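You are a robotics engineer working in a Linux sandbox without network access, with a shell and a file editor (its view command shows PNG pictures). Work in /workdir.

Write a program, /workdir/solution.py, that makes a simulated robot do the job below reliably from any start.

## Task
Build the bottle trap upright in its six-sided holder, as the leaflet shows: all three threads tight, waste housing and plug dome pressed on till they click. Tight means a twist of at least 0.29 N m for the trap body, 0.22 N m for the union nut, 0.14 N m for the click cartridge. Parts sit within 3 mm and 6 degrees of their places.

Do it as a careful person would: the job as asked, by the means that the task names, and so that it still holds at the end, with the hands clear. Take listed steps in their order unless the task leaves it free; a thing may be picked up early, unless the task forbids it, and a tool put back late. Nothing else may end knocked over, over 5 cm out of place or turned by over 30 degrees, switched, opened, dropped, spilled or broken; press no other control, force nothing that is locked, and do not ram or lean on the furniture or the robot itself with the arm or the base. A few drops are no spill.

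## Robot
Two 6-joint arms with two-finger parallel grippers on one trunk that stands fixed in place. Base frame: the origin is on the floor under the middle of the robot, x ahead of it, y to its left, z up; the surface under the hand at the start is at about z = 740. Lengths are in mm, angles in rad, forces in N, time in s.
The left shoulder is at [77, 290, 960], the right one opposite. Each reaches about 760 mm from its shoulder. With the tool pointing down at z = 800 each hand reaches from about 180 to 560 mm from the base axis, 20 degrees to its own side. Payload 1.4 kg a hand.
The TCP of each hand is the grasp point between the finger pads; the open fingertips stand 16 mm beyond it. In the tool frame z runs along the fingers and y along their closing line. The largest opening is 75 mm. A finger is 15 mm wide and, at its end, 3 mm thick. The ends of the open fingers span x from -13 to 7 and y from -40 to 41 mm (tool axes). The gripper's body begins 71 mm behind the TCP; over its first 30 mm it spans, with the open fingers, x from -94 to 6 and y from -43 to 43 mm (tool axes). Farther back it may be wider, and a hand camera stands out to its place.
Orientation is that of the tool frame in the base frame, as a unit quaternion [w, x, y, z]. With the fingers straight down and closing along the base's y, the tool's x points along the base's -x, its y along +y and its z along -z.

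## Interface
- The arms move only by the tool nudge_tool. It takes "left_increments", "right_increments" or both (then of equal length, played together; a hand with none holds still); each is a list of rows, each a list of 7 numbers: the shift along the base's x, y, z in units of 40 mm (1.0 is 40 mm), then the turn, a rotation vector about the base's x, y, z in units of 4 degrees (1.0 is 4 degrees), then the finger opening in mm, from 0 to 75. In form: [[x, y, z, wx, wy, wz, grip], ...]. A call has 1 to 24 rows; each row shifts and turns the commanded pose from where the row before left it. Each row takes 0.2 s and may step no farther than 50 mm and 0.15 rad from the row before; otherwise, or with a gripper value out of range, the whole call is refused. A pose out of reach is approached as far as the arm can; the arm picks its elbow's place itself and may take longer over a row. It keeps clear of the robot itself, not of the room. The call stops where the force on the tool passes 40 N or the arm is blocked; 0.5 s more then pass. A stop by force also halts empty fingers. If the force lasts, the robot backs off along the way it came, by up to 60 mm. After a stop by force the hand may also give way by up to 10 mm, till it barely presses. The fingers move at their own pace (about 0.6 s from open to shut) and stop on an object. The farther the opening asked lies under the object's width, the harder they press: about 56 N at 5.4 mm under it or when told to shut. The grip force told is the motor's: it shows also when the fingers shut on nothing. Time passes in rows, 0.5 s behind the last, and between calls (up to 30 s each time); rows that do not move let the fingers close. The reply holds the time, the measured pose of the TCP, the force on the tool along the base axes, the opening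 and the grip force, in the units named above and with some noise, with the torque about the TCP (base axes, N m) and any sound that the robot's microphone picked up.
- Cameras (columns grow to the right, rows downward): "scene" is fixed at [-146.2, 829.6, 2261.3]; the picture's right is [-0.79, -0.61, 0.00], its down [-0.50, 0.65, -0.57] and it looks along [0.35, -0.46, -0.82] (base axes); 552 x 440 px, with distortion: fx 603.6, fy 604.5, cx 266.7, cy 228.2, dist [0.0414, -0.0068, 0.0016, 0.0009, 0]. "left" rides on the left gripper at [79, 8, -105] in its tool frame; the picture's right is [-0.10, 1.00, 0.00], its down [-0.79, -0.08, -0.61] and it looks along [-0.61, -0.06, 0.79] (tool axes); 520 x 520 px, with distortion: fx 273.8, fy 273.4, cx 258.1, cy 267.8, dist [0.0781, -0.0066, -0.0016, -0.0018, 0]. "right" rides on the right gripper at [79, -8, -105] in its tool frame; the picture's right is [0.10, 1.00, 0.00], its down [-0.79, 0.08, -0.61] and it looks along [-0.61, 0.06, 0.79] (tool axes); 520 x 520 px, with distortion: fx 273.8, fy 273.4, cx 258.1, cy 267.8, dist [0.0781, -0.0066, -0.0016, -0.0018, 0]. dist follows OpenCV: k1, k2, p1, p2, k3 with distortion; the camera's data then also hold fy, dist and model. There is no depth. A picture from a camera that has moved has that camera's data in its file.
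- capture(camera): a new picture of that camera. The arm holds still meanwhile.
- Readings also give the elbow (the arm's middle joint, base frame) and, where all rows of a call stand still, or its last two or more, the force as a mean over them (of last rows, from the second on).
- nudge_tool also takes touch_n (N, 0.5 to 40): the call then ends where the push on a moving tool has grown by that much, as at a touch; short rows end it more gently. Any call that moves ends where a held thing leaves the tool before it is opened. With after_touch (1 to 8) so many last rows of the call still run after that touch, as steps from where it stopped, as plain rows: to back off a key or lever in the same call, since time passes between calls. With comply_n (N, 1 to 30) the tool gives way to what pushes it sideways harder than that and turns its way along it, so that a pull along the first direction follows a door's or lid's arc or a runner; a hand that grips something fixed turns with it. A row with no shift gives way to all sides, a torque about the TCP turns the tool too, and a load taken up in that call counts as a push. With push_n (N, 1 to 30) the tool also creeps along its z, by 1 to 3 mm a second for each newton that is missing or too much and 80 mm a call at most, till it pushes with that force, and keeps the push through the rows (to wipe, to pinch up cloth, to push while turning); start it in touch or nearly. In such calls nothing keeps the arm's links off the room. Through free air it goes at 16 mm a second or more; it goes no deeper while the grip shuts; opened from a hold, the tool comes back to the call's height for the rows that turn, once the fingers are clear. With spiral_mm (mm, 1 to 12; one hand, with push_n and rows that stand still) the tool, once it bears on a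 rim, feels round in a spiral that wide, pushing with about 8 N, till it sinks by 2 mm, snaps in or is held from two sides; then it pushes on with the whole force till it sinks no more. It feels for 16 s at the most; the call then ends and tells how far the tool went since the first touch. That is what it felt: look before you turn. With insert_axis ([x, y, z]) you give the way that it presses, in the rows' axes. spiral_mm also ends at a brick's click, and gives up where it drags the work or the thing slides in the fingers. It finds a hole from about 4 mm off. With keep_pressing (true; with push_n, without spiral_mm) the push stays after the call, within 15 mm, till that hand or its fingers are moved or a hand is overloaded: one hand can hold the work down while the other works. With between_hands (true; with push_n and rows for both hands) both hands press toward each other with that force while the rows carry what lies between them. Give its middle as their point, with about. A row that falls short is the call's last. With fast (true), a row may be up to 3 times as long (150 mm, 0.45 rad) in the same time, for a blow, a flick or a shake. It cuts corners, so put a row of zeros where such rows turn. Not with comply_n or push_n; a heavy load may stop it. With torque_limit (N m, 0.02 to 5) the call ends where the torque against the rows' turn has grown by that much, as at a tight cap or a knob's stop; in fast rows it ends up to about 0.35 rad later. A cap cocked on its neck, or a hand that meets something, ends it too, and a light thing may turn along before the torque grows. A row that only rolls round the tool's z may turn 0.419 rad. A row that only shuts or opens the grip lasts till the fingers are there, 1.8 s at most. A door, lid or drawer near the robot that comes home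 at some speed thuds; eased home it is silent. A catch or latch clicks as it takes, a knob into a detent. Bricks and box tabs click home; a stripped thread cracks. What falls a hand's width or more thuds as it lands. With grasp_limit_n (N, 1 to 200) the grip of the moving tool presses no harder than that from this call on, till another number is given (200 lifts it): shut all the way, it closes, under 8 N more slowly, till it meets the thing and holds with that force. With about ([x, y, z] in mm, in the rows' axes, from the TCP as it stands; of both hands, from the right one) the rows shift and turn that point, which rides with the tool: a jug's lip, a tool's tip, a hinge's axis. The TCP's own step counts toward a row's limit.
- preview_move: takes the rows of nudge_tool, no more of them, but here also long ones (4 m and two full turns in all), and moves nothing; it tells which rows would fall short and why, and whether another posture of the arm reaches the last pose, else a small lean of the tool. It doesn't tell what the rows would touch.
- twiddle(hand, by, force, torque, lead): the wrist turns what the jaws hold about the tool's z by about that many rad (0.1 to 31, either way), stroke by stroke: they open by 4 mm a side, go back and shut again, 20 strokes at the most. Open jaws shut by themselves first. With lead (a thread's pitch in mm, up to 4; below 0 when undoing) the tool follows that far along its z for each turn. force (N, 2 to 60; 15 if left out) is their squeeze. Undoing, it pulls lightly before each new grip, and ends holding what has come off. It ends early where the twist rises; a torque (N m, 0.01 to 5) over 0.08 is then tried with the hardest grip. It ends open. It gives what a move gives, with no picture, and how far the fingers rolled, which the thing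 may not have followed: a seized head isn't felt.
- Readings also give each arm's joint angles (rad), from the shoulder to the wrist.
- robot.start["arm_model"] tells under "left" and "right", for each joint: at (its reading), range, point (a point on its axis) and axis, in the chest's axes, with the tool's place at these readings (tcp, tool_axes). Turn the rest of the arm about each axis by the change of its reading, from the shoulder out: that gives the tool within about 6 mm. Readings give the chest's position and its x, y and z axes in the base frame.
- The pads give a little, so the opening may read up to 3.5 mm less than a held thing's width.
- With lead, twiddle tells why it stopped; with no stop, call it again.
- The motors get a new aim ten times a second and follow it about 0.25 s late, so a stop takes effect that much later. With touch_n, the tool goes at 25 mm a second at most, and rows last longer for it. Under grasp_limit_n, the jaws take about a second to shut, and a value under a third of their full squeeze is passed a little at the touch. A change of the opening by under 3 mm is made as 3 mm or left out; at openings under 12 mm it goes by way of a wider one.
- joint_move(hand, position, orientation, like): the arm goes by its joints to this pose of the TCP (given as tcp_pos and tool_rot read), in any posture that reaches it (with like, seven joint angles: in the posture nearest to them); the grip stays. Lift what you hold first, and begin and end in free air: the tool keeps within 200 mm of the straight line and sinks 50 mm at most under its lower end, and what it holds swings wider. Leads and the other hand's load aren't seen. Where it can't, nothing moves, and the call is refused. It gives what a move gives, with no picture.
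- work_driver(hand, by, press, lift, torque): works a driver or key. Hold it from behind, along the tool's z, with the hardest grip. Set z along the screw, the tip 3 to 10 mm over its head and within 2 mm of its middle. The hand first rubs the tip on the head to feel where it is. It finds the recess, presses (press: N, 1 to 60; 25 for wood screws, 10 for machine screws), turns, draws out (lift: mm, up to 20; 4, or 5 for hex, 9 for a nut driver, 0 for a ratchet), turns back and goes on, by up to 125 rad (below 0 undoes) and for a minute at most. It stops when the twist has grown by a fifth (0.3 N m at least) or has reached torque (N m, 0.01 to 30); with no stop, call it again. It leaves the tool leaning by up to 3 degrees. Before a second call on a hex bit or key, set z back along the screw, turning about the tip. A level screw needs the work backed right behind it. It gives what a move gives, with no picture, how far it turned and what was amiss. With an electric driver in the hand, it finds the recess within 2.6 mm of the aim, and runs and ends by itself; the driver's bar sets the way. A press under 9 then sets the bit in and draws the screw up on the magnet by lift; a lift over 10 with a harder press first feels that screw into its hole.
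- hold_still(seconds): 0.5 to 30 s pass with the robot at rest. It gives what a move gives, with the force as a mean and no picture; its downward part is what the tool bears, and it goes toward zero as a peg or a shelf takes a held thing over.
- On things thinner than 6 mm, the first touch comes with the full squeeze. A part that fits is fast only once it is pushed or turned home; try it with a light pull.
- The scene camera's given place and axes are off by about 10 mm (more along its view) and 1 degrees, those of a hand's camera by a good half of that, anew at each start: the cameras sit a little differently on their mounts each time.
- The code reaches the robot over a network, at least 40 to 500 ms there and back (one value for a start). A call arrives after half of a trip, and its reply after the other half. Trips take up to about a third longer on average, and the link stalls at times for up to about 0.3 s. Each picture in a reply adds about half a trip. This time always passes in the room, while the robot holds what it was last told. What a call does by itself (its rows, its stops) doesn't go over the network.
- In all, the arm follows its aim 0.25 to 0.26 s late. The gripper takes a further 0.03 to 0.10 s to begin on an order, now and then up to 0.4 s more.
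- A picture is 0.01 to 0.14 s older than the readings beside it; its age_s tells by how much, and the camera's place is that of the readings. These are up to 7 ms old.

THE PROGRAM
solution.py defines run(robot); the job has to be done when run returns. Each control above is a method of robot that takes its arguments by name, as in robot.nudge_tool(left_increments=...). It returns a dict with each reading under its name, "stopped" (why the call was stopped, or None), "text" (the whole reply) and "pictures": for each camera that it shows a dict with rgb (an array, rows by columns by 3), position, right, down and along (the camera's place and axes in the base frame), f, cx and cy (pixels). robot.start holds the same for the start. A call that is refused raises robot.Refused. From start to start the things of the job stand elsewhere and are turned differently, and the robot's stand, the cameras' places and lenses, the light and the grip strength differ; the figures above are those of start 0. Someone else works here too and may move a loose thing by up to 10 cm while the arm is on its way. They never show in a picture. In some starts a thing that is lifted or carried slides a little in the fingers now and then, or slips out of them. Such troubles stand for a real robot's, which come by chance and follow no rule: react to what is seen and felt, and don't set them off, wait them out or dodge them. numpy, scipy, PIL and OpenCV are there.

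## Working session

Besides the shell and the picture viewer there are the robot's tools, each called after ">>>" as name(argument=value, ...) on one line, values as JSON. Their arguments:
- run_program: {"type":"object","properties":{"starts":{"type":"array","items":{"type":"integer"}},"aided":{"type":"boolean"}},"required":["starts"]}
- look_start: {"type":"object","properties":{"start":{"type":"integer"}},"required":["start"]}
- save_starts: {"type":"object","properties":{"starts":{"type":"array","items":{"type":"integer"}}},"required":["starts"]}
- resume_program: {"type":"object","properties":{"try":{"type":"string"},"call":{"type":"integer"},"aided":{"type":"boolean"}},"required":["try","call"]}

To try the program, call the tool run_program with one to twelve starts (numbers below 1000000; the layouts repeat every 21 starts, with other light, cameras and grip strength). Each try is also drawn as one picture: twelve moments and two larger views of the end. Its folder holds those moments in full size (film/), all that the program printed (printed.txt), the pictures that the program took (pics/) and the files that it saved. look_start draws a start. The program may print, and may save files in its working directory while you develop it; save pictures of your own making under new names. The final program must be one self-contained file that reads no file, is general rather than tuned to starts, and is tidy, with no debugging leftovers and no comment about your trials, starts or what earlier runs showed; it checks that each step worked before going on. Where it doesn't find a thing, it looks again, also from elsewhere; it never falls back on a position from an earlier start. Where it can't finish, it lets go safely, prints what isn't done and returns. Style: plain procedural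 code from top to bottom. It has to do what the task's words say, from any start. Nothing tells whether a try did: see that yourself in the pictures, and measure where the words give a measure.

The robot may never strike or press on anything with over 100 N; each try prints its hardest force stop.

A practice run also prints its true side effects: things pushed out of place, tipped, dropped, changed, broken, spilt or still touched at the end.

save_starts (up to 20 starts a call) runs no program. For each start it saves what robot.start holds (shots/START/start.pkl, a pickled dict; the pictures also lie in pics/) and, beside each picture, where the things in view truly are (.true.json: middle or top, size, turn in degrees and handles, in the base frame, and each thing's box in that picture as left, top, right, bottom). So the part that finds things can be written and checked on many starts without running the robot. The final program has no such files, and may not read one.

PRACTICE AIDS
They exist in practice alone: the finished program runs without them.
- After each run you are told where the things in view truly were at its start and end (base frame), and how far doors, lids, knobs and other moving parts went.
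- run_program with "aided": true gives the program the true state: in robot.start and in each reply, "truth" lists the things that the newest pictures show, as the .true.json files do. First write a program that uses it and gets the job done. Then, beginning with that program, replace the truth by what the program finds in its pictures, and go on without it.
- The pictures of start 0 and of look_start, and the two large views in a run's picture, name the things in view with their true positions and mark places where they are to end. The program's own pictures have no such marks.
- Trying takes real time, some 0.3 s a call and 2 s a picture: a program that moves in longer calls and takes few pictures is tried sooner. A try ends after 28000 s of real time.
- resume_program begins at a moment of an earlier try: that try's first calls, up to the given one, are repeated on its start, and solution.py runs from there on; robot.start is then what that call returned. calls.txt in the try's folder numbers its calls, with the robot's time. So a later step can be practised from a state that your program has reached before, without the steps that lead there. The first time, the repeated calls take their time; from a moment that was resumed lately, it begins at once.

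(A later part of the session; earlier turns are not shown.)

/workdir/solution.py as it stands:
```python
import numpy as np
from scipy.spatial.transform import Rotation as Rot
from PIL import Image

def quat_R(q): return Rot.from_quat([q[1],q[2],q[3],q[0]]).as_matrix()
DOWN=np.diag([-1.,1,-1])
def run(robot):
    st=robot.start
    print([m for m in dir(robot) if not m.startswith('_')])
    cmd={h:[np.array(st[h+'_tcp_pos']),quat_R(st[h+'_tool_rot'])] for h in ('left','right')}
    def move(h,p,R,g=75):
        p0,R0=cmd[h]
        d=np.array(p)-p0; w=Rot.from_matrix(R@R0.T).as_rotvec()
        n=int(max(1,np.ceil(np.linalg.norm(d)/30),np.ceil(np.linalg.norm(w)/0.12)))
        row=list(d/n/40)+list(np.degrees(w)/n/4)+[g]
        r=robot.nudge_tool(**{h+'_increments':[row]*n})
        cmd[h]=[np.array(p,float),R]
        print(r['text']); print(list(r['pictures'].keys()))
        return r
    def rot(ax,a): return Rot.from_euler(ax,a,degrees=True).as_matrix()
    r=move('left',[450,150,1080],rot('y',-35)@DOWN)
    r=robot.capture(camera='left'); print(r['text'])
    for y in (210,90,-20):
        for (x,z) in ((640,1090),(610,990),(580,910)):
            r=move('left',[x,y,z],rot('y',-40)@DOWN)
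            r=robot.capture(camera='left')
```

>>> run_program(starts=[4], aided=true)

```text
start 4: the program ran to its end; ended at 25 s after 20 calls; force stops 0; side effects: none; picture: runs/004_start4/film.png
truly, at the start (base frame, mm): trap cup middle [582.0, 220.0, 769.0], turned -92.0 degrees; cup seal middle [465.0, -67.0, 756.0], turned -90.0 degrees; dip tube middle [535.0, 350.0, 790.0], turned 80.0 degrees; cone washer middle [461.0, -156.0, 758.0], turned -90.0 degrees; basin gasket middle [565.0, -330.0, 744.0], turned -114.0 degrees; waste strainer middle [386.0, 62.0, 751.0], turned -11.0 degrees; trap body middle [376.0, 333.0, 766.0], turned -132.0 degrees; union nut middle [645.0, 116.0, 752.0], turned 27.0 degrees; waste housing middle [482.0, 447.0, 764.0], turned -172.0 degrees; click cartridge middle [638.0, -213.0, 751.0], turned 82.0 degrees; plug dome middle [599.0, -86.0, 751.0], turned -59.0 degrees
truly, at the end (base frame, mm): trap cup middle [582.0, 220.0, 769.0], turned -92.0 degrees; cup seal middle [465.0, -67.0, 756.0], turned -90.0 degrees; cone washer middle [461.0, -156.0, 758.0], turned -90.0 degrees; basin gasket middle [565.0, -330.0, 744.0], turned -114.0 degrees; waste strainer middle [386.0, 62.0, 751.0], turned -11.0 degrees; trap body middle [376.0, 333.0, 766.0], turned -132.0 degrees; union nut middle [645.0, 116.0, 752.0], turned 27.0 degrees; click cartridge middle [638.0, -213.0, 751.0], turned 82.0 degrees; plug dome middle [599.0, -86.0, 751.0], turned -59.0 degrees; leaflet middle [814.0, 61.0, 873.0], turned -91.0 degrees
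.0, 0.945, -0.001]
left_contact_force: [-2.6, 2.8, -1.1]
left_torque: [-0.01, -0.05, -0.04]
left_finger_gap: 75.0
left_grasp_force: 0.1
left_joint angles: [0.62, 0.99, 0.0, 0.33, 1.25, 1.937, 0.51]
left_elbow: [256.0, 159.9, 1104.9]
left hand out of reach, approached as far as the arm can: row 7 (row 7: the arm can't take that pose from this posture; short by 27.0 mm and 0.0 rad)
right_tcp_pos: [298.2, -401.8, 956.6]
right_tool_rot: [-0.001, 0.001, 1.0, -0.004]
right_contact_force: [-0.2, 0.1, -0.4]
right_torque: [0.01, 0.02, 0.02]
right_finger_gap: 75.0
right_grasp_force: 0.1
right_joint angles: [-0.342, 0.108, 0.0, 1.805, 1.229, 1.578, -0.34]
right_elbow: [106.0, -316.1, 1222.0]
left joints allow a turn about the tool's z of: [0.0, -1.571]
chest position: [0.0, -0.1, 960.1]
chest axes: [[1.0, 0.0, 0.0], [0.0, 1.0, 0.0], [0.0, 0.0, 1.0]]
head pan, tilt: [0.016, 1.145]
[]
time: 22.2
left_tcp_pos: [508.2, 7.4, 906.7]
left_tool_rot: [0.326, 0.0, 0.945, 0.0]
left_contact_force: [6.3, -4.3, 0.7]
left_torque: [0.05, 0.03, 0.02]
left_finger_gap: 75.0
left_grasp_force: 0.1
left_joint angles: [0.656, 0.703, 0.0, 1.241, 0.641, 1.957, 0.545]
left_elbow: [211.2, 183.9, 1161.0]
right_tcp_pos: [298.2, -401.8, 956.6]
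right_tool_rot: [-0.001, 0.001, 1.0, -0.004]
right_contact_force: [0.1, -0.5, -0.1]
right_torque: [-0.02, -0.03, 0.0]
right_finger_gap: 75.0
right_grasp_force: 0.1
right_joint angles: [-0.342, 0.108, 0.0, 1.805, 1.229, 1.578, -0.34]
right_elbow: [106.0, -316.1, 1222.0]
left joints allow a turn about the tool's z of: [2.618, -1.396]
chest position: [0.0, -0.1, 960.1]
chest axes: [[1.0, 0.0, 0.0], [0.0, 1.0, 0.0], [0.0, 0.0, 1.0]]
head pan, tilt: [0.014, 1.145]
[]
time: 24.3
left_tcp_pos: [476.8, 7.7, 826.8]
left_tool_rot: [0.325, 0.001, 0.946, 0.0]
left_contact_force: [-0.2, 0.5, 2.9]
left_torque: [0.04, 0.07, -0.02]
left_finger_gap: 75.0
left_grasp_force: 0.0
left_joint angles: [0.696, 0.705, 0.0, 1.567, 0.326, 1.976, 0.581]
left_elbow: [206.8, 177.1, 1161.0]
right_tcp_pos: [298.2, -401.8, 956.6]
right_tool_rot: [-0.001, 0.001, 1.0, -0.004]
right_contact_force: [-1.1, -0.4, -0.1]
right_torque: [0.01, -0.01, -0.03]
right_finger_gap: 75.0
right_grasp_force: 0.1
right_joint angles: [-0.342, 0.108, 0.0, 1.805, 1.229, 1.578, -0.34]
right_elbow: [106.0, -316.1, 1222.0]
left joints allow a turn about the tool's z of: [2.618, -1.396]
chest position: [0.0, -0.1, 960.1]
chest axes: [[1.0, 0.0, 0.0], [0.0, 1.0, 0.0], [0.0, 0.0, 1.0]]
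head pan, tilt: [0.016, 1.145]
[]
```

```bash
cd /workdir && ls runs/004_start4 runs/004_start4/pics; head -c 2500 runs/004_start4/printed.txt; cat runs/004_start4/calls.txt | cut -c1-200; grep -E "left_tcp_pos|out of reach" runs/004_start4/printed.txt; python3 -c "
from PIL import Image
import glob
fs=sorted(glob.glob('runs/004_start4/pics/*left.png'))
print(fs)
M=Image.new('RGB',(520*4,520*3))
for i,f in enumerate(fs[:12]): M.paste(Image.open(f),((i%4)*520,(i//4)*520))
M.save('dev/a.png')
"
```

```text
runs/004_start4:
calls.txt
film
film.png
pics
printed.txt
solution.py

runs/004_start4/pics:
000_left.json
000_left.png
000_right.json
000_right.png
000_scene.json
000_scene.png
002_left.json
002_left.png
004_left.json
004_left.png
007_left.json
007_left.png
009_left.json
009_left.png
012_left.json
012_left.png
014_left.json
014_left.png
016_left.json
016_left.png
019_left.json
019_left.png
021_left.json
021_left.png
024_left.json
024_left.png
['Refused', 'start']
time: 2.3
left_tcp_pos: [450.6, 149.5, 1080.2]
left_tool_rot: [0.298, 0.003, 0.954, 0.001]
left_contact_force: [-4.4, 3.1, -4.2]
left_torque: [-0.02, -0.06, -0.03]
left_finger_gap: 75.0
left_grasp_force: 0.0
left_joint angles: [0.426, 0.267, 0.0, 1.178, 1.133, 1.808, 0.351]
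left_elbow: [141.8, 263.0, 1214.9]
right_tcp_pos: [298.2, -401.8, 956.6]
right_tool_rot: [-0.001, 0.001, 1.0, -0.004]
right_contact_force: [0.0, -0.1, 0.3]
right_torque: [0.01, -0.02, 0.01]
right_finger_gap: 75.0
right_grasp_force: 0.1
right_joint angles: [-0.342, 0.108, 0.0, 1.805, 1.229, 1.578, -0.34]
right_elbow: [106.0, -316.1, 1222.0]
left joints allow a turn about the tool's z of: [2.443, -1.745]
chest position: [0.0, -0.1, 960.1]
chest axes: [[1.0, 0.0, 0.0], [0.0, 1.0, 0.0], [0.0, 0.0, 1.0]]
head pan, tilt: [0.014, 1.145]
[]
taken
time: 4.8
left_tcp_pos: [567.4, 187.1, 1086.1]
left_tool_rot: [0.331, -0.003, 0.944, 0.0]
left_contact_force: [-2.4, 0.9, 0.4]
left_torque: [-0.06, -0.04, 0.02]
left_finger_gap: 75.0
left_grasp_force: 0.1
left_joint angles: [0.253, 0.819, 0.0, 0.297, 1.365, 1.73, 0.204]
left_elbow: [266.1, 247.0, 1140.0]
left hand out of reach, approached as far as the arm can: row 5 (row 5: the arm can't take that pose from this posture; short by 22.0 mm and 0.017 rad)
right_tcp_pos: [298.2, -401.8, 956.6]
right_tool_rot: [-0.001, 0.001, 1.0, -0.004]
right_contact_force: [0.3, -0.1, 0.3]
right_torque: [-0.01, 0.01, 0.0]
right_finger_gap: 75.0
right_grasp_force: 0.1
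right_joint angles: [-0.342, 0.108, 0.0, 1.805, 1.229, 1.578, -0.34]
right_elbow: [106.0, -316.1, 1222.0]
left joints allow a turn about the tool's z of: [2.269, -0.175]
chest position: [0.0, -0.1, 960.1]
chest axes: [[1.0, 0.0, 0.0], [0.0, 1.0, 0.0], [0.0, 0.0, 1.0]]
head pan, tilt: [0.016, 1.145]
[]
time: 7.2
left_tcp_pos: [537.0, 187.6, 987.3]
left_tool_rot: [0.327, 0.001, 0.945, 0.001]
left_contact_force: [3.2, -0.6, 0.6]
left_torque: [0.01, 0.1, 0.0]
left_finger_gap: 75.0
left_grasp_force: 0.0
left_joint angles: [0.269, 0.417, 0.0, 1.382, 0.695, 1.735, 0.211]
left_elbow: [183.1, 266.2, 1201.1]
right_tcp_pos: [298.1, -401.8, 956.6]
right_tool_rot: [-0.001, 0.001, 1.0, -0.004]
right_contact_force: [-0.4, -1.7, -0.2]
right_torque: [-0.03, -0.01, 0.0]
right_finger_gap: 75.0
right_grasp_force: 0.0
right_joint angles: [-0.342, 0.108, 0.0, 1.805, 1.229, 1.578, -0.34]
right_elbow: [106.0, -316.1, 1222.0]
left joints allow a turn about the tool's z of: [2.269, -1.745]
chest position: [0.0, 1 2.3 s nudge_tool
2 2.8 s capture
3 4.8 s nudge_tool
4 5.2 s capture
5 7.2 s nudge_tool
6 7.7 s capture
7 9.4 s nudge_tool
8 9.9 s capture
9 12.3 s nudge_tool
10 12.8 s capture
11 14.8 s nudge_tool
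12 15.3 s capture
13 17.0 s nudge_tool
14 17.4 s capture
15 19.8 s nudge_tool
16 20.2 s capture
17 22.2 s nudge_tool
18 22.6 s capture
19 24.3 s nudge_tool
20 24.7 s capture
left_tcp_pos: [450.6, 149.5, 1080.2]
left_tcp_pos: [567.4, 187.1, 1086.1]
left hand out of reach, approached as far as the arm can: row 5 (row 5: the arm can't take that pose from this posture; short by 22.0 mm and 0.017 rad)
left_tcp_pos: [537.0, 187.6, 987.3]
left_tcp_pos: [505.0, 188.6, 905.8]
left_tcp_pos: [556.0, 89.4, 1053.1]
left hand out of reach, approached as far as the arm can: row 7 (row 7: the arm can't take that pose from this posture; short by 15.0 mm and 0.0 rad)
left_tcp_pos: [523.8, 89.7, 952.5]
left_tcp_pos: [491.9, 89.9, 872.7]
left_tcp_pos: [537.8, 7.1, 1003.6]
left hand out of reach, approached as far as the arm can: row 7 (row 7: the arm can't take that pose from this posture; short by 27.0 mm and 0.0 rad)
left_tcp_pos: [508.2, 7.4, 906.7]
left_tcp_pos: [476.8, 7.7, 826.8]
['runs/004_start4/pics/000_left.png', 'runs/004_start4/pics/002_left.png', 'runs/004_start4/pics/004_left.png', 'runs/004_start4/pics/007_left.png', 'runs/004_start4/pics/009_left.png', 'runs/004_start4/pics/012_left.png', 'runs/004_start4/pics/014_left.png', 'runs/004_start4/pics/016_left.png', 'runs/004_start4/pics/019_left.png', 'runs/004_start4/pics/021_left.png', 'runs/004_start4/pics/024_left.png']
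```

View /workdir/dev/a.png

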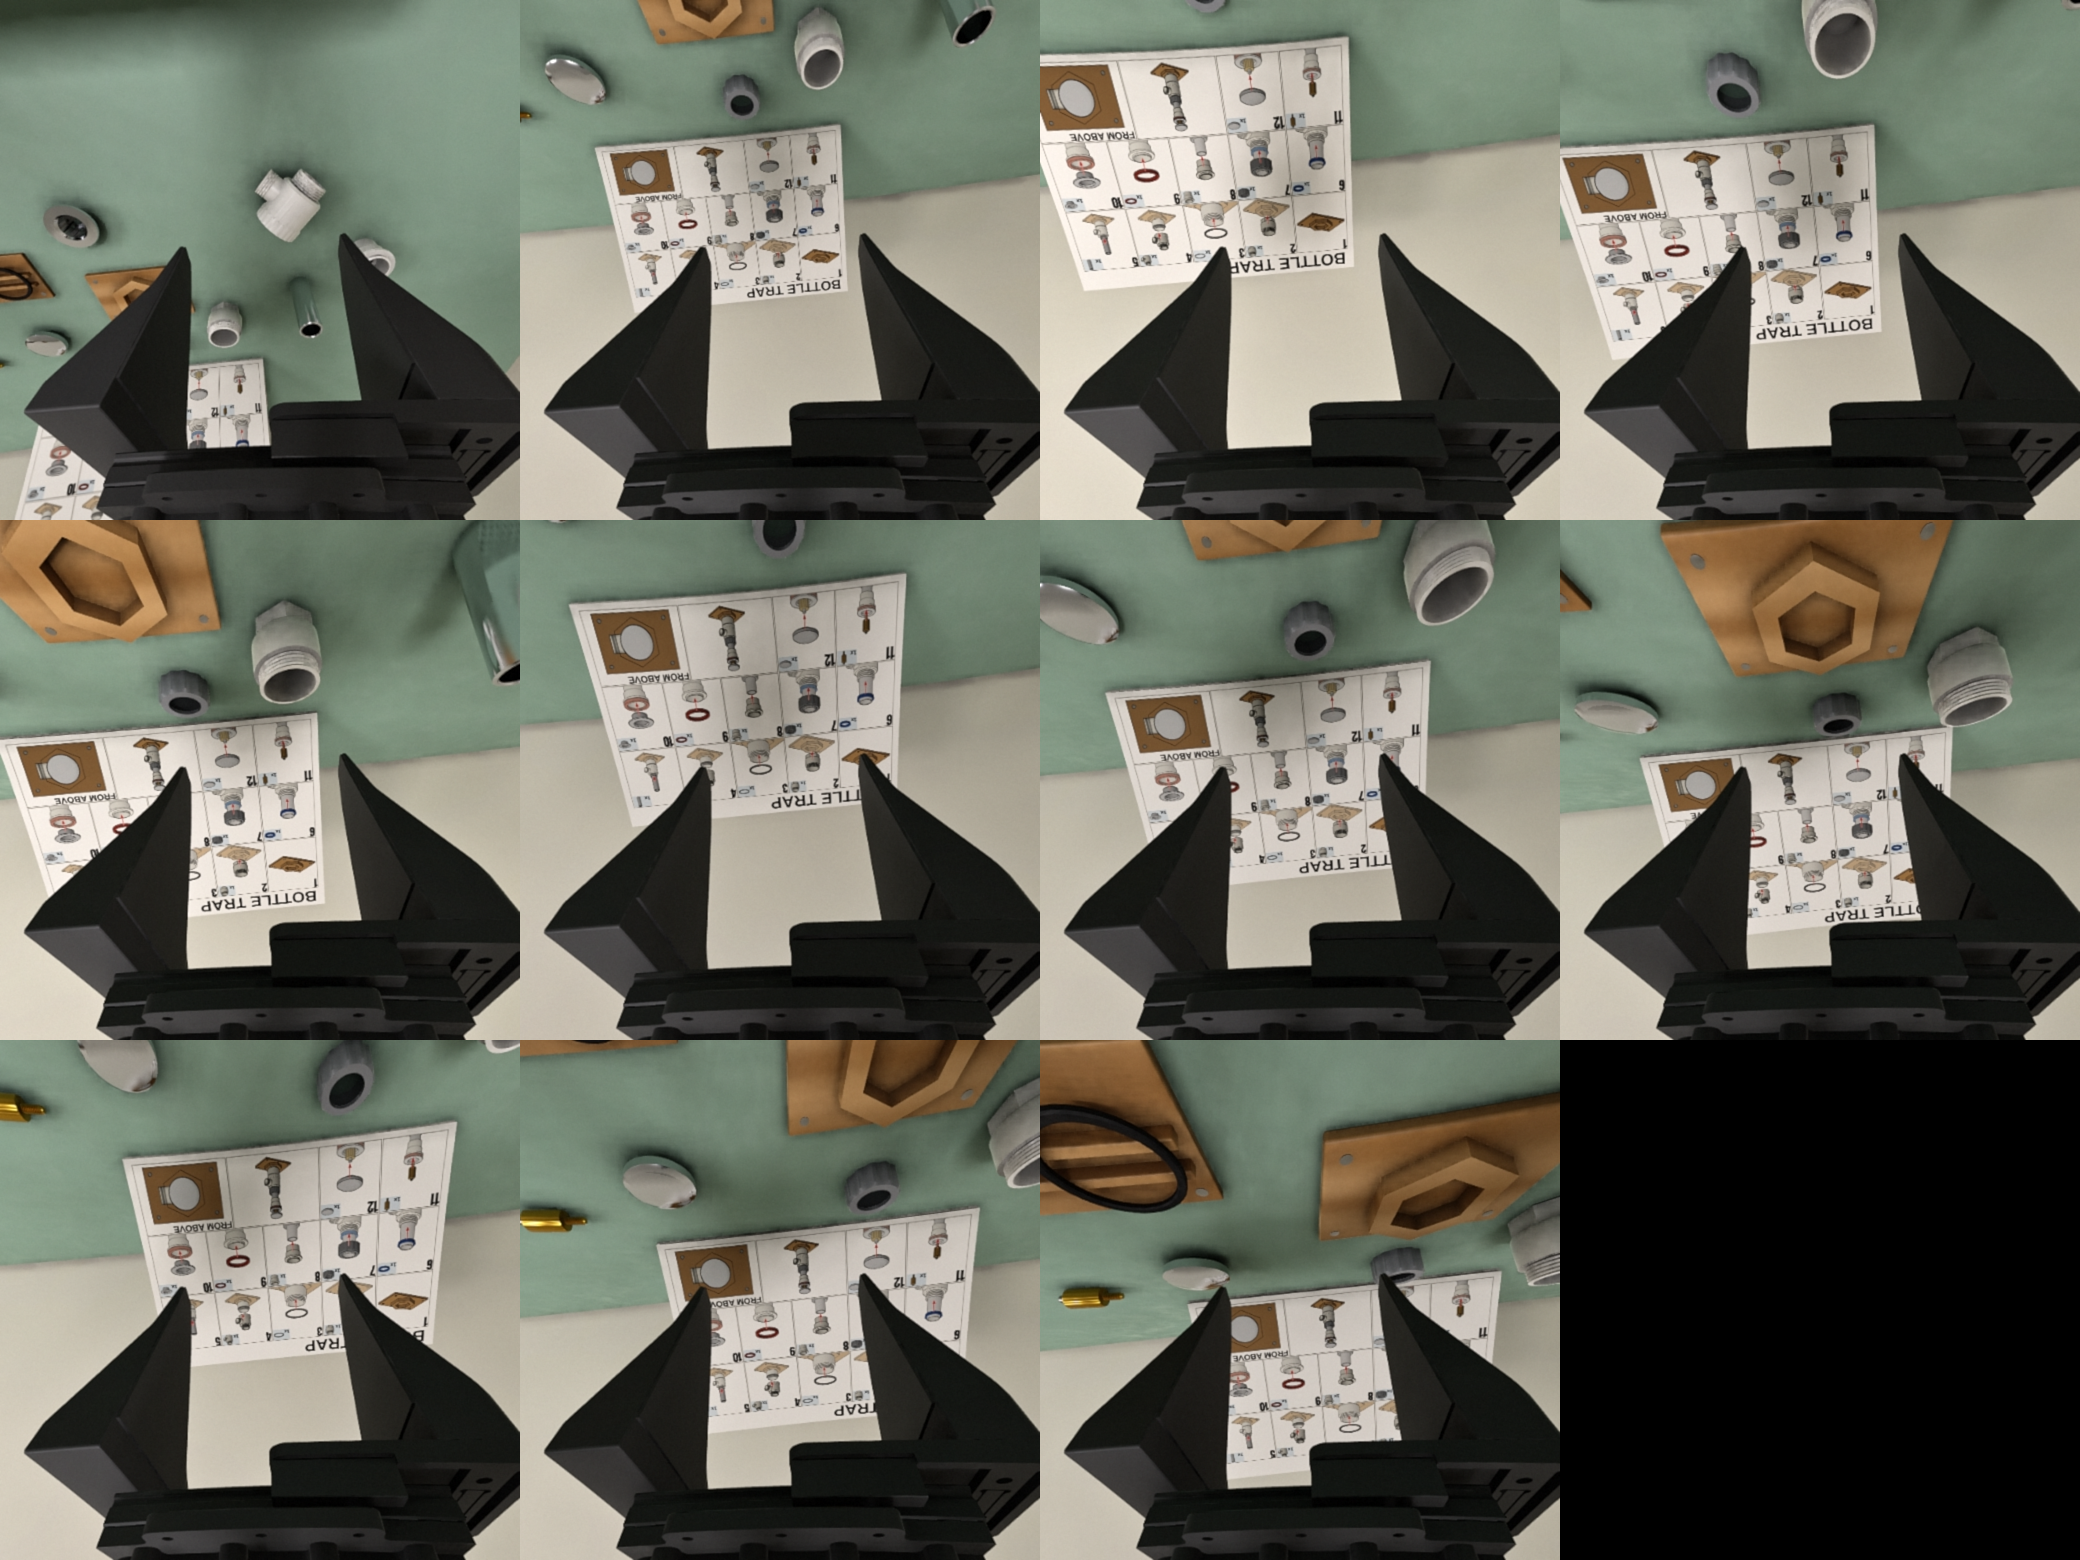

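View /workdir/runs/004_start4/film.png

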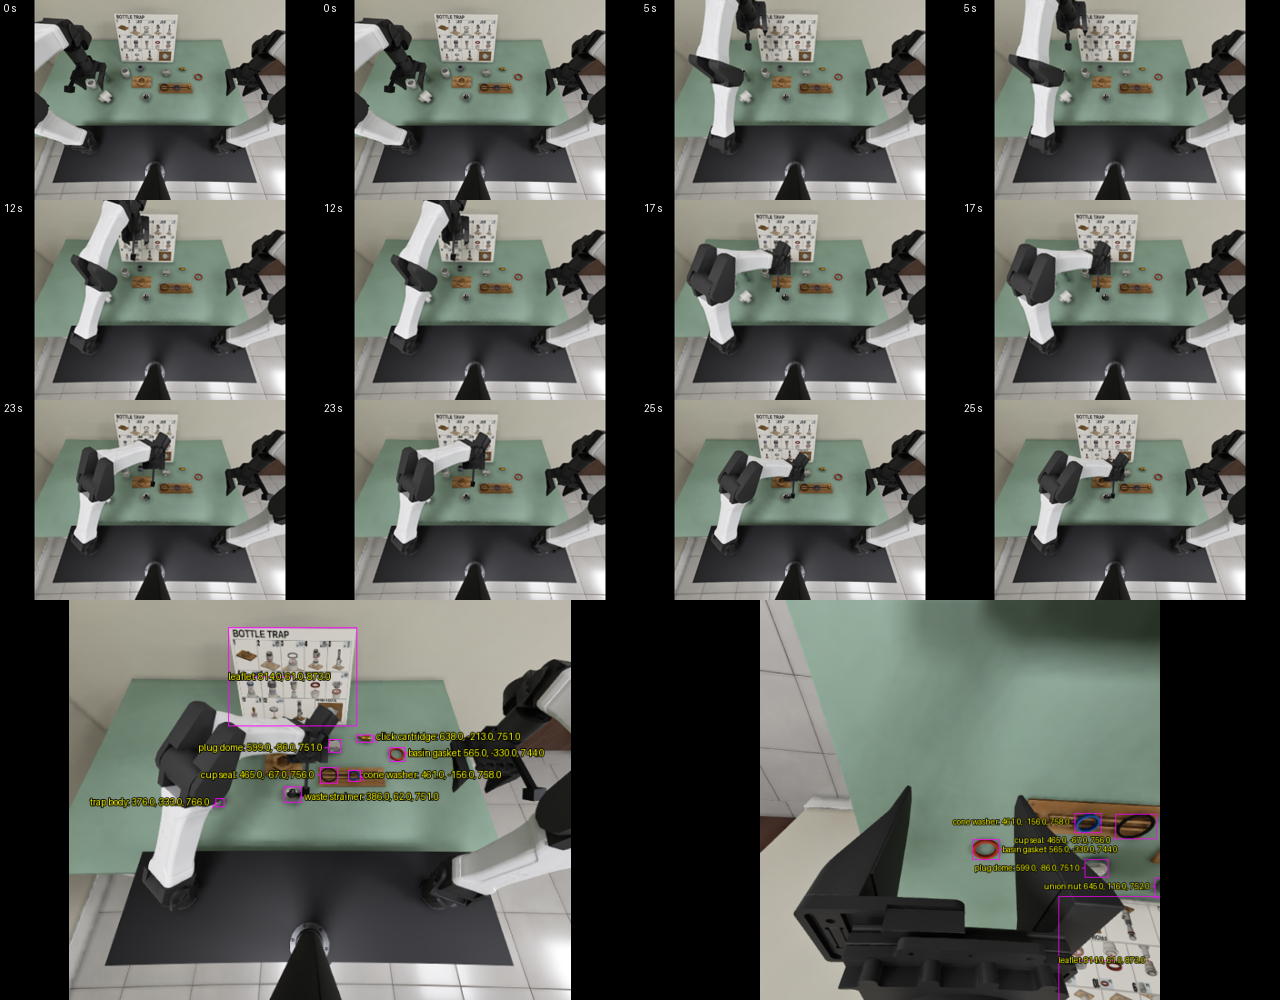

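```bash
cd /workdir && cat > dev/leaf.py <<'EOF'
import cv2,json,numpy as np,glob
def load(f):
    im=cv2.imread(f); c=json.load(open(f[:-4]+'.json')); return im,c
def proj(c,P):
    d=P-np.array(c['position']); x=d@np.array(c['right']); y=d@np.array(c['down']); z=d@np.array(c['along'])
    x=x/z;y=y/z;k1,k2,p1,p2,k3=c['dist'];r2=x*x+y*y;k=1+k1*r2+k2*r2*r2
    return np.stack([c['f']*(x*k+2*p1*x*y+p2*(r2+2*x*x))+c['cx'],c['fy']*(y*k+p1*(r2+2*y*y)+2*p2*x*y)+c['cy']],-1)
if __name__=='__main__':
    im=cv2.imread('runs/004_start4/pics/004_left.png')
    a=cv2.resize(cv2.rotate(im[30:300,0:330],cv2.ROTATE_180),None,fx=4,fy=4,interpolation=cv2.INTER_LANCZOS4)
    cv2.imwrite('dev/a.png',a)
    im=cv2.imread('runs/004_start4/pics/012_left.png')
    a=cv2.resize(cv2.rotate(im[45:310,40:400],cv2.ROTATE_180),None,fx=4,fy=4,interpolation=cv2.INTER_LANCZOS4)
    cv2.imwrite('dev/b.png',a)
EOF
python3 dev/leaf.py
```

```text
(no output)
```

View /workdir/dev/a.png

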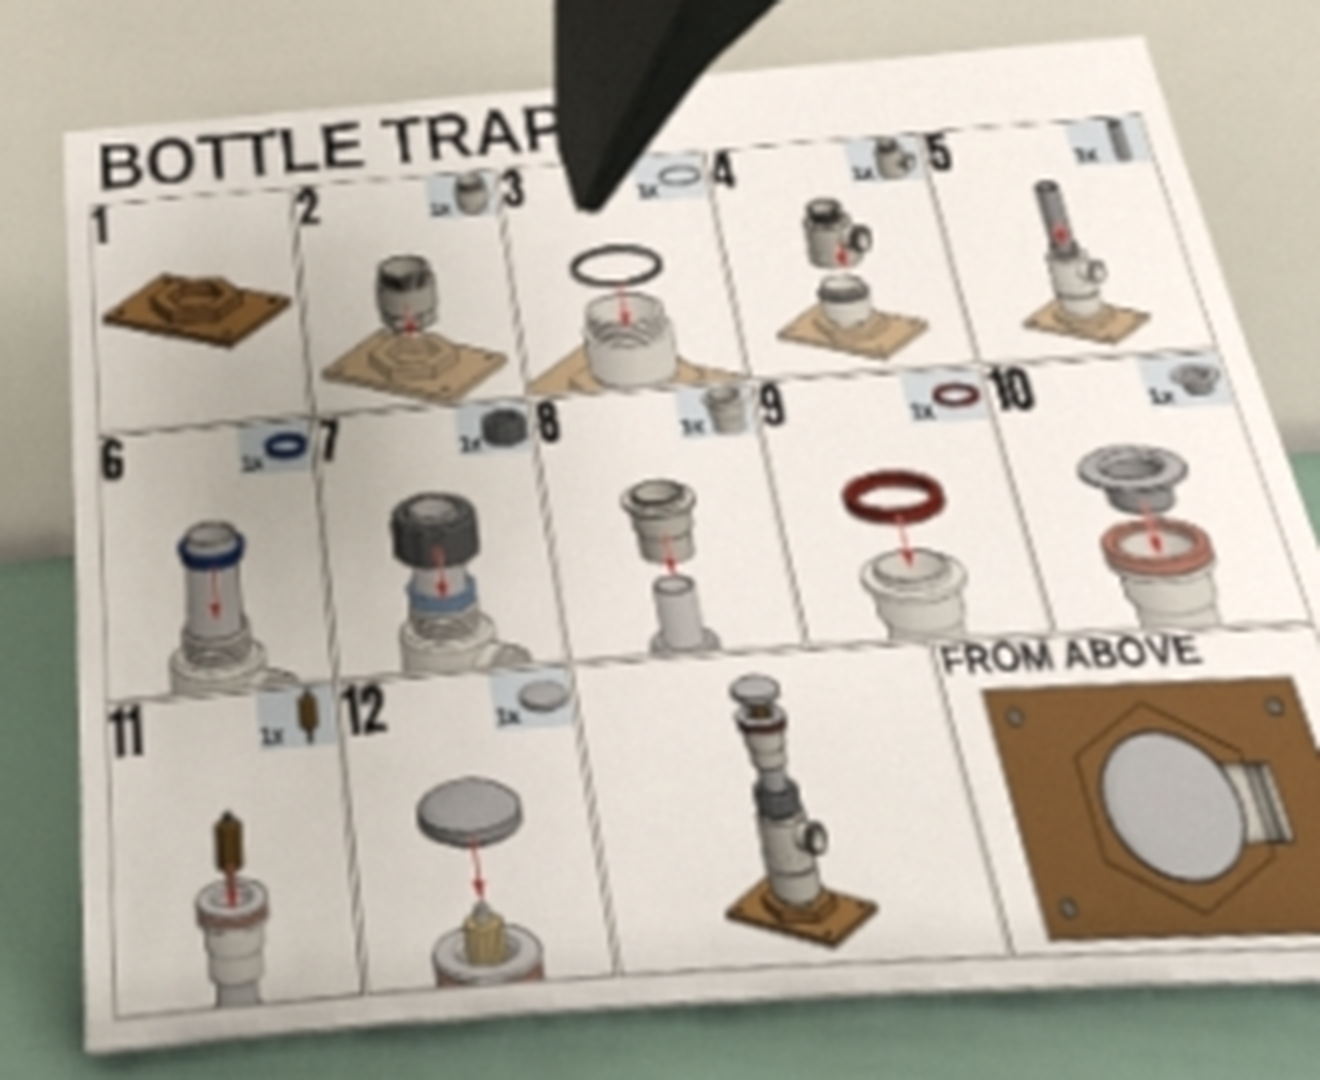

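View /workdir/dev/b.png

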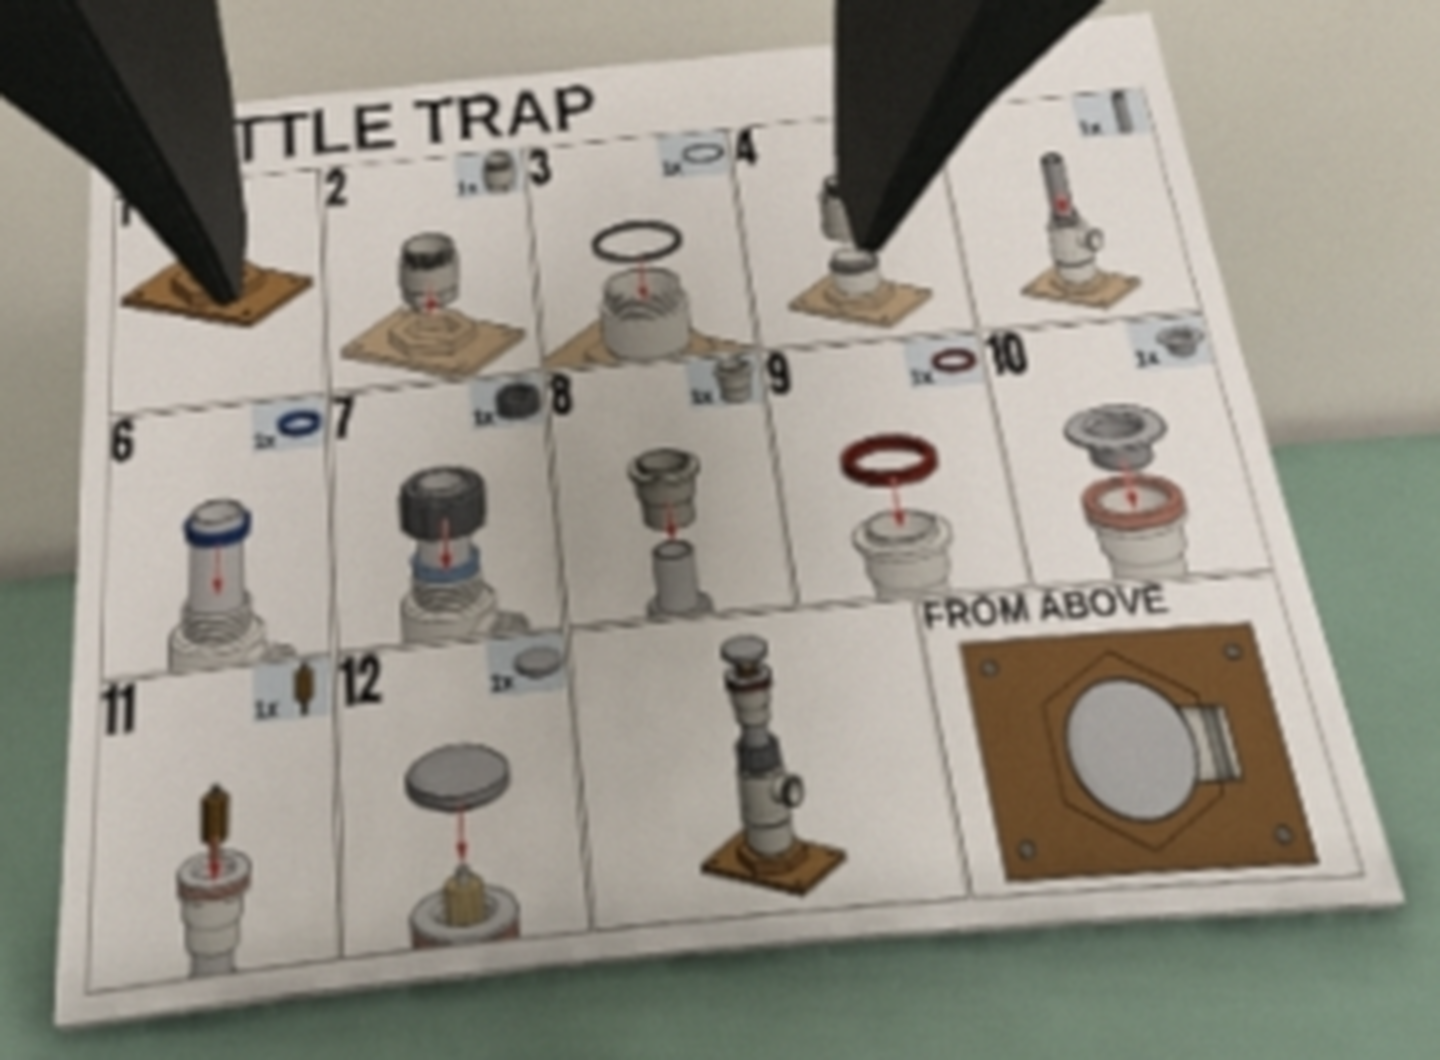

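```bash
cd /workdir
python3 - <<'EOF'
import pickle,numpy as np,json
np.set_printoptions(precision=3,suppress=True,linewidth=160)
from scipy.spatial.transform import Rotation as Rot
def fk(m,q):
    T=np.eye(4); pts=[];axs=[]
    for i in range(7):
        a=np.array(m['axis'][i]);p=np.array(m['point'][i])
        pts.append(T[:3,:3]@p+T[:3,3]);axs.append(T[:3,:3]@a)
        if i==2: continue
        R=Rot.from_rotvec(a/np.linalg.norm(a)*(q[i]-m['at'][i])).as_matrix()
        E=np.eye(4);E[:3,:3]=R;E[:3,3]=p-R@p;T=T@E
    return T[:3,:3]@np.array(m['tcp'])+T[:3,3],T[:3,:3]@np.array(m['tool_axes']).T,np.array(pts),np.array(axs)
for s in (0,4,7):
  st=pickle.load(open(f'shots/{s}/start.pkl','rb'))
  for h in ('left','right'):
    m=st['arm_model'][h]
    p,R,pts,axs=fk(m,[0,0,0,np.pi/2,np.pi/2,np.pi/2,0])
    print(s,h,p,R.round(4).tolist()); 
    if s==0: print(np.c_[pts,axs],m['range'])
T={}
for i in range(40):
    for c in ('scene','left','right'):
        for t in json.load(open(f'shots/{i}/pics/000_{c}.true.json'))['things']: T.setdefault(i,{})[t['name']]=t
names=['trap cup','cup seal','trap body','dip tube','cone washer','union nut','waste housing','basin gasket','waste strainer','click cartridge','plug dome']
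print(names)
for i in range(21):
    out=[]
    for n in names:
        t=T[i].get(n) or T.get(i+21,{}).get(n)
        if not t: out.append('   ?   ');continue
        x,y,z=t['centre']; rl=np.hypot(x-60,y-300); rr=np.hypot(x-60,y+300)
        out.append(f"{x:.0f},{y:.0f}{'L' if rl<rr else 'R'}{min(rl,rr):.0f}"+(f"@{t['yaw']:.0f}" if t['tilt']>5 else '')+('!' if abs(t['foot_top_z'][0]-740)>1 and n not in('cup seal','cone washer','trap body') else ''))
    print(i,' '.join(out))
print([(n,T[0][n]['centre'],T[21][n]['centre']) for n in names[:4]])
EOF
```

```text
0 left [280.959 300.084  83.721] [[-1.0, -0.0001, -0.0001], [-0.0001, 1.0, 0.0001], [0.0001, 0.0001, -1.0]]
[[ 60.    300.    -40.9     0.      0.     -1.   ]
 [ 80.019 299.99    0.     -0.      1.      0.   ]
 [ 80.019 299.99    0.      0.      0.      0.   ]
 [ 80.01  300.041 264.     -0.      1.      0.   ]
 [324.998 299.993 323.936  -0.      1.     -0.   ]
 [364.505 300.048 249.998   1.      0.     -0.   ]
 [325.013 300.023 214.636   0.     -0.      1.   ]] [[-2.58309, 3.01942], [-1.53589, 2.05949], [0.0, 0.0], [0.03491, 3.05433], [-1.53589, 1.53589], [0.03491, 3.10669], [-2.05949, 2.05949]]
0 right [ 281.018 -299.947   83.699] [[-1.0, -0.0, 0.0], [-0.0, 1.0, -0.0], [0.0, -0.0, -1.0]]
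[[  60.    -300.     -40.9      0.       0.       1.   ]
 [  79.96  -299.98     0.      -0.       1.       0.   ]
 [  79.96  -299.98     0.       0.       0.       0.   ]
 [  79.98  -299.925  263.983   -0.       1.       0.   ]
 [ 324.971 -299.902  324.002   -0.       1.       0.   ]
 [ 364.481 -299.949  250.008   -1.      -0.      -0.   ]
 [ 325.019 -300.027  214.701    0.      -0.      -1.   ]] [[-2.58309, 3.01942], [-1.53589, 2.05949], [0.0, 0.0], [0.03491, 3.05433], [-1.53589, 1.53589], [0.03491, 3.10669], [-2.05949, 2.05949]]
4 left [280.958 300.04   83.681] [[-1.0, -0.0, -0.0001], [-0.0001, 1.0, 0.0001], [0.0001, 0.0001, -1.0]]
4 right [ 280.963 -299.995   83.729] [[-1.0, -0.0001, -0.0], [-0.0001, 1.0, -0.0], [0.0, -0.0, -1.0]]
7 left [281.02  300.005  83.676] [[-1.0, 0.0001, -0.0001], [0.0001, 1.0, -0.0001], [0.0001, -0.0, -1.0]]
7 right [ 281.002 -300.014   83.729] [[-1.0, 0.0, 0.0002], [0.0, 1.0, 0.0], [-0.0001, 0.0, -1.0]]
['trap cup', 'cup seal', 'trap body', 'dip tube', 'cone washer', 'union nut', 'waste housing', 'basin gasket', 'waste strainer', 'click cartridge', 'plug dome']
0 625,-140R587 465,-167R426 323,280L264@-175 521,242L465 465,-246R409 422,-81R423 505,324L446 527,-456R492 648,-352R590 747,-283R687@42 298,-276R239
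1 553,189L505 465,-167R426 317,142L302@79 597,370L542 469,-237R414 507,373L453 463,271L404 352,-49R385 397,38L427 644,-232R588@151 672,-414R623
2 345,480L337 460,-67R463 365,134L347@-43 500,250L443 465,-135R437 499,351L442 709,383L654 271,-179R243    ?    545,-31R555@-23 347,-50R381
3 386,-95R385 356,-299R296 686,-160R641@-142 588,-27R594 304,-354R250 402,-204R355 711,-22R708 626,-97R601 438,-432R400 501,-279R441@-12! 382,-580R427
4 582,220L528 465,-67R467 376,333L318@-132 535,350L478 461,-156R426 645,116L613 482,447L447 565,-330R506 386,62L404 638,-213R585@82 599,-86R580
5 475,-46R487 465,-467R438 349,-246R294@-126 613,56L604 461,-548R471 368,-114R360 614,-137R577 496,-399R447 606,-340R547 352,-328R293@168 599,-479R568
6 423,323L364 465,-217R413 622,280L562@-111 541,202L491 465,-285R405 398,-103R391 501,125L474 306,-375R257 486,-496R469 552,-179R507@142 656,-409R606
7 608,56L600 465,-117R444 458,217L407@78 674,326L615 465,-185R421 655,511L631 401,313L341 301,-336R244 310,-229R260 517,-238R461@35! 599,-217R545
8 455,152L422 465,-267R406 329,227L279@-176 610,33L611 465,-335R407 332,-91R343 646,179L598 626,-143R587 579,-257R521 341,-212R294@105 376,-508R378
9 362,163L332 470,-62R474 498,329L439@106 588,248L531 464,-142R434 389,471L371 520,455L485 703,-251R645 615,162L572 509,31L523@168! 619,-26R623
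10 409,144L382 465,-67R467 399,356L344@-52 450,490L434 464,-146R432 480,259L422 516,377L462 580,222L526 304,-155R284 674,-302R614@10 587,-36R589
11 369,216L320 462,-67R465 478,366L423@-168 387,143L363 468,-145R436 613,220L559 652,376L597 622,115L592 614,-210R561 342,-73R362@173 478,-349R421
12 748,271L689 466,-161R429 340,181L304@-10 535,270L476 462,-244R406 637,61L625 409,378L358 364,-317R304 386,41L416 389,-304R329@-93! 576,-172R532
13 456,-204R407 515,-317R455 615,-6R628@-22 527,190L480 515,-385R463 430,257L372 435,155L402 468,-11R500 399,-449R370 314,-336R257@84 672,-327R613
14 359,132L343 462,-61R468 520,277L461@152 460,485L441 465,-135R437 654,381L599 544,430L501 669,-235R612 583,-170R539 435,-354R379@-174 326,-179R292
15 501,322L442 467,-69R468 301,142L288@86 410,530L419 461,-156R426 401,58L418 586,233L530 605,-370R549 661,-137R623 584,21L594@-152 373,-339R315
16 665,25L665 352,-305R292 475,-131R448@95 467,-5R503 305,-353R251 650,-86R628 659,-201R607 531,-613R566 101,-471R176 434,-478R414@21 448,-371R394
17 582,221L528 465,-167R426 322,278L263@124 466,90L457 468,-236R413 347,-34R391 407,401L361 549,-117R522 454,-453R423 573,-223R519@-142 648,-441R605
18 498,173L456 465,-267R406 389,166L355@91 438,327L379 465,-343R407 546,53L545 592,291L532 378,-383R329 620,-433R576 636,-319R576@142 584,-235R528
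19 647,428L601 465,-67R467 423,502L415@141 522,420L477 463,-145R432 358,261L301 365,160L336 607,-31R610 302,-277R243 410,5L458@-144 616,-311R556
20 377,-185R337 357,-308R297 537,-18R554@106 686,96L658 304,-353R250 445,-110R429 657,-81R636 569,-334R510 433,-448R401 314,-132R305@-143 419,-580R455
[('trap cup', [625.0, -140.0, 769.0], [625.0, -140.0, 769.0]), ('cup seal', [465.0, -167.0, 756.0], [465.0, -167.0, 756.0]), ('trap body', [323.0, 280.0, 766.0], [323.0, 280.0, 766.0]), ('dip tube', [521.0, 242.0, 790.0], [521.0, 242.0, 790.0])]
```

```bash
cd /workdir
cat > dev/kin.py <<'EOF'
import numpy as np, cv2, pickle, time
from scipy.spatial.transform import Rotation as Rot
np.set_printoptions(precision=2,suppress=True,linewidth=170)
SIDE={'left':1.0,'right':-1.0}
DOWN=np.diag([-1.,1,-1])
UP=np.array([0,0,1.])
QLO=np.array([-2.58,-1.53,0.30,-1.535,0.035,-2.059]); QHI=np.array([2.58,2.05,3.05,1.535,3.106,2.059])
def rx(a): c,s=np.cos(a),np.sin(a); return np.array([[1,0,0],[0,c,-s],[0,s,c]])
def ry(a): c,s=np.cos(a),np.sin(a); return np.array([[c,0,s],[0,1,0],[-s,0,c]])
def rz(a): c,s=np.cos(a),np.sin(a); return np.array([[c,-s,0],[s,c,0],[0,0,1]])
def rvec(w): return cv2.Rodrigues(np.asarray(w,float))[0]
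def rlog(R): return Rot.from_matrix(R).as_rotvec()
def quat_R(q): return Rot.from_quat([q[1],q[2],q[3],q[0]]).as_matrix()
def tool(heading,tilt): return rz(heading)@ry(-tilt)@DOWN
def base(h): return np.array([60.,300*SIDE[h],960.])
def fk(h,q):
    s=SIDE[h]; A=rz(-s*q[0])
    R2=A@ry(q[1]); R3=R2@ry(q[2]-np.pi/2); R4=R3@ry(q[3]-np.pi/2)
    R=R4@rx(s*(q[4]-np.pi/2))@rz(s*q[5])@DOWN
    W=base(h)+20*A[:,0]+264*R2[:,2]+R3@[245,0,60]-74*R4[:,2]
    return W+44*R[:,0]+166.3*R[:,2],R
def ik(h,p,R):
    s=SIDE[h]; W=p-44*R[:,0]-166.3*R[:,2]-base(h)
    phi=np.arctan2(W[1],W[0]); M=rz(-phi)@R@DOWN
    g=-np.arcsin(np.clip(M[1,2],-1,1)); b=np.arctan2(M[0,2],M[2,2]); d=np.arctan2(M[1,0],M[1,1])
    x=np.hypot(W[0],W[1])-20+74*np.sin(b); z=W[2]+74*np.cos(b)
    c=(x*x+z*z-264**2-252.24**2)/(2*264*252.24)
    if abs(c)>1: return None
    e=np.arccos(c); q2=np.arctan2(x,z)-np.arctan2(252.24*np.sin(e),264+252.24*c); q4=e+0.2402
    return np.array([-s*phi,q2,q4,b-q2-q4+np.pi,np.pi/2+s*g,s*d])
def margin(q): return -9 if q is None else min((q-QLO).min(),(QHI-q).min())
def joints(r,h): return np.array(r[h+'_joint angles'])[[0,1,3,4,5,6]]
def pose(r,h): return np.array(r[h+'_tcp_pos']),quat_R(r[h+'_tool_rot'])
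EOF
cat > dev/e1.py <<'EOF'
def run(robot):
    st=robot.start; log=[]
    cmd={h:pose(st,h) for h in SIDE}
    def rows(h,path,g):
        out=[]
        for p,R in path:
            p0,R0=cmd[h]; out.append(list((p-p0)/40)+list(np.degrees(rlog(R@R0.T))/4)+[g]); cmd[h]=(p,R)
        return out
    def go(h,p,R,g=75):
        q0=ik(h,*cmd[h]); q1=ik(h,p,R)
        n=int(max(2,np.abs(q1-q0).max()/0.09,np.linalg.norm(p-cmd[h][0])/28,np.linalg.norm(rlog(R@cmd[h][1].T))/0.1))+1
        rw=rows(h,[fk(h,q0+(q1-q0)*k/n) for k in range(1,n+1)],g)
        for k in range(0,len(rw),24): r=robot.nudge_tool(**{h+'_increments':rw[k:k+24]})
        pm,Rm=pose(r,h)
        print(h,'cmd',p,'err',pm-p,np.degrees(rlog(Rm@R.T)),'F',r[h+'_contact_force'],r['stopped'],'reach' in r['text'])
        return r
    H=np.array([500,100,750.])
    h='left'
    r=go(h,np.array([450,200,950.]),tool(-0.3,0.3))
    for k in range(3):
        r=robot.nudge_tool(left_increments=[[0,0,0,0,0,0,75]]); print('zero',pose(r,h)[0]-cmd[h][0])
    for ax in range(3):
      for sg in (1,-1):
        for k in range(4):
            d=np.zeros(3); d[ax]=sg*0.7
            r=robot.nudge_tool(left_increments=rows(h,[(cmd[h][0]+d,cmd[h][1])],75)); print('step',d,pose(r,h)[0]-cmd[h][0],np.degrees(rlog(pose(r,h)[1]@cmd[h][1].T)),r[h+'_contact_force'])
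    for h in SIDE:
        home=pose(st,h)
        az=np.arctan2(*(H-base(h))[1::-1])
        for th in (0,20,40,55):
            for dh in (-70,-35,0,35,70):
                for dist in (230,330):
                    R=tool(az+np.radians(dh),np.radians(th))
                    view=R@np.array([-np.sin(0.27),0,np.cos(0.27)])
                    cam=H-dist*view; p=cam-R@[79,8*SIDE[h],-105]
                    if min(p[2],cam[2]-15)<862 or margin(ik(h,p,R))<0.06: continue
                    go(h,p,R); r=robot.capture(camera=h); r['hand']=h; r['tag']=(th,dh,dist); log.append(r)
        go(h,np.array([300,450*SIDE[h],1000.]),tool(0,0.1))
    pickle.dump(log,open('log.pkl','wb'))
EOF
cat dev/kin.py dev/e1.py > solution.py
python3 - <<'EOF'
import sys; sys.path.insert(0,'dev')
from kin import *
for s in (0,3,9):
  st=pickle.load(open(f'shots/{s}/start.pkl','rb'))
  for h in SIDE:
    q=joints(st,h); p,R=pose(st,h); print(fk(h,q)[0]-p, ik(h,p,R)-q)
q=np.array([0.696, 0.705, 1.567, 0.326, 1.976, 0.581]); print(fk('left',q), ik('left',*fk('left',q)),ik('right',*fk('right',q)))
EOF
```

```text
[-0.18 -0.14  0.35] [-0.  0.  0. -0. -0. -0.]
[-0.01 -0.    0.01] [-0. -0.  0. -0. -0. -0.]
[-0.01 -0.03  0.01] [-0.  0. -0.  0. -0.  0.]
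[-0.17  0.08 -0.24] [-0. -0.  0. -0.  0. -0.]
[ 0.08  0.42 -0.17] [ 0.  0. -0.  0. -0. -0.]
[0.12 0.03 0.21] [-0.  0. -0.  0. -0. -0.]
(array([477.46,   7.73, 827.54]), array([[-0.79,  0.  ,  0.62],
       [-0.  ,  1.  , -0.  ],
       [-0.62, -0.  , -0.79]])) [0.7  0.7  1.57 0.33 1.98 0.58] [0.7  0.7  1.57 0.33 1.98 0.58]
```

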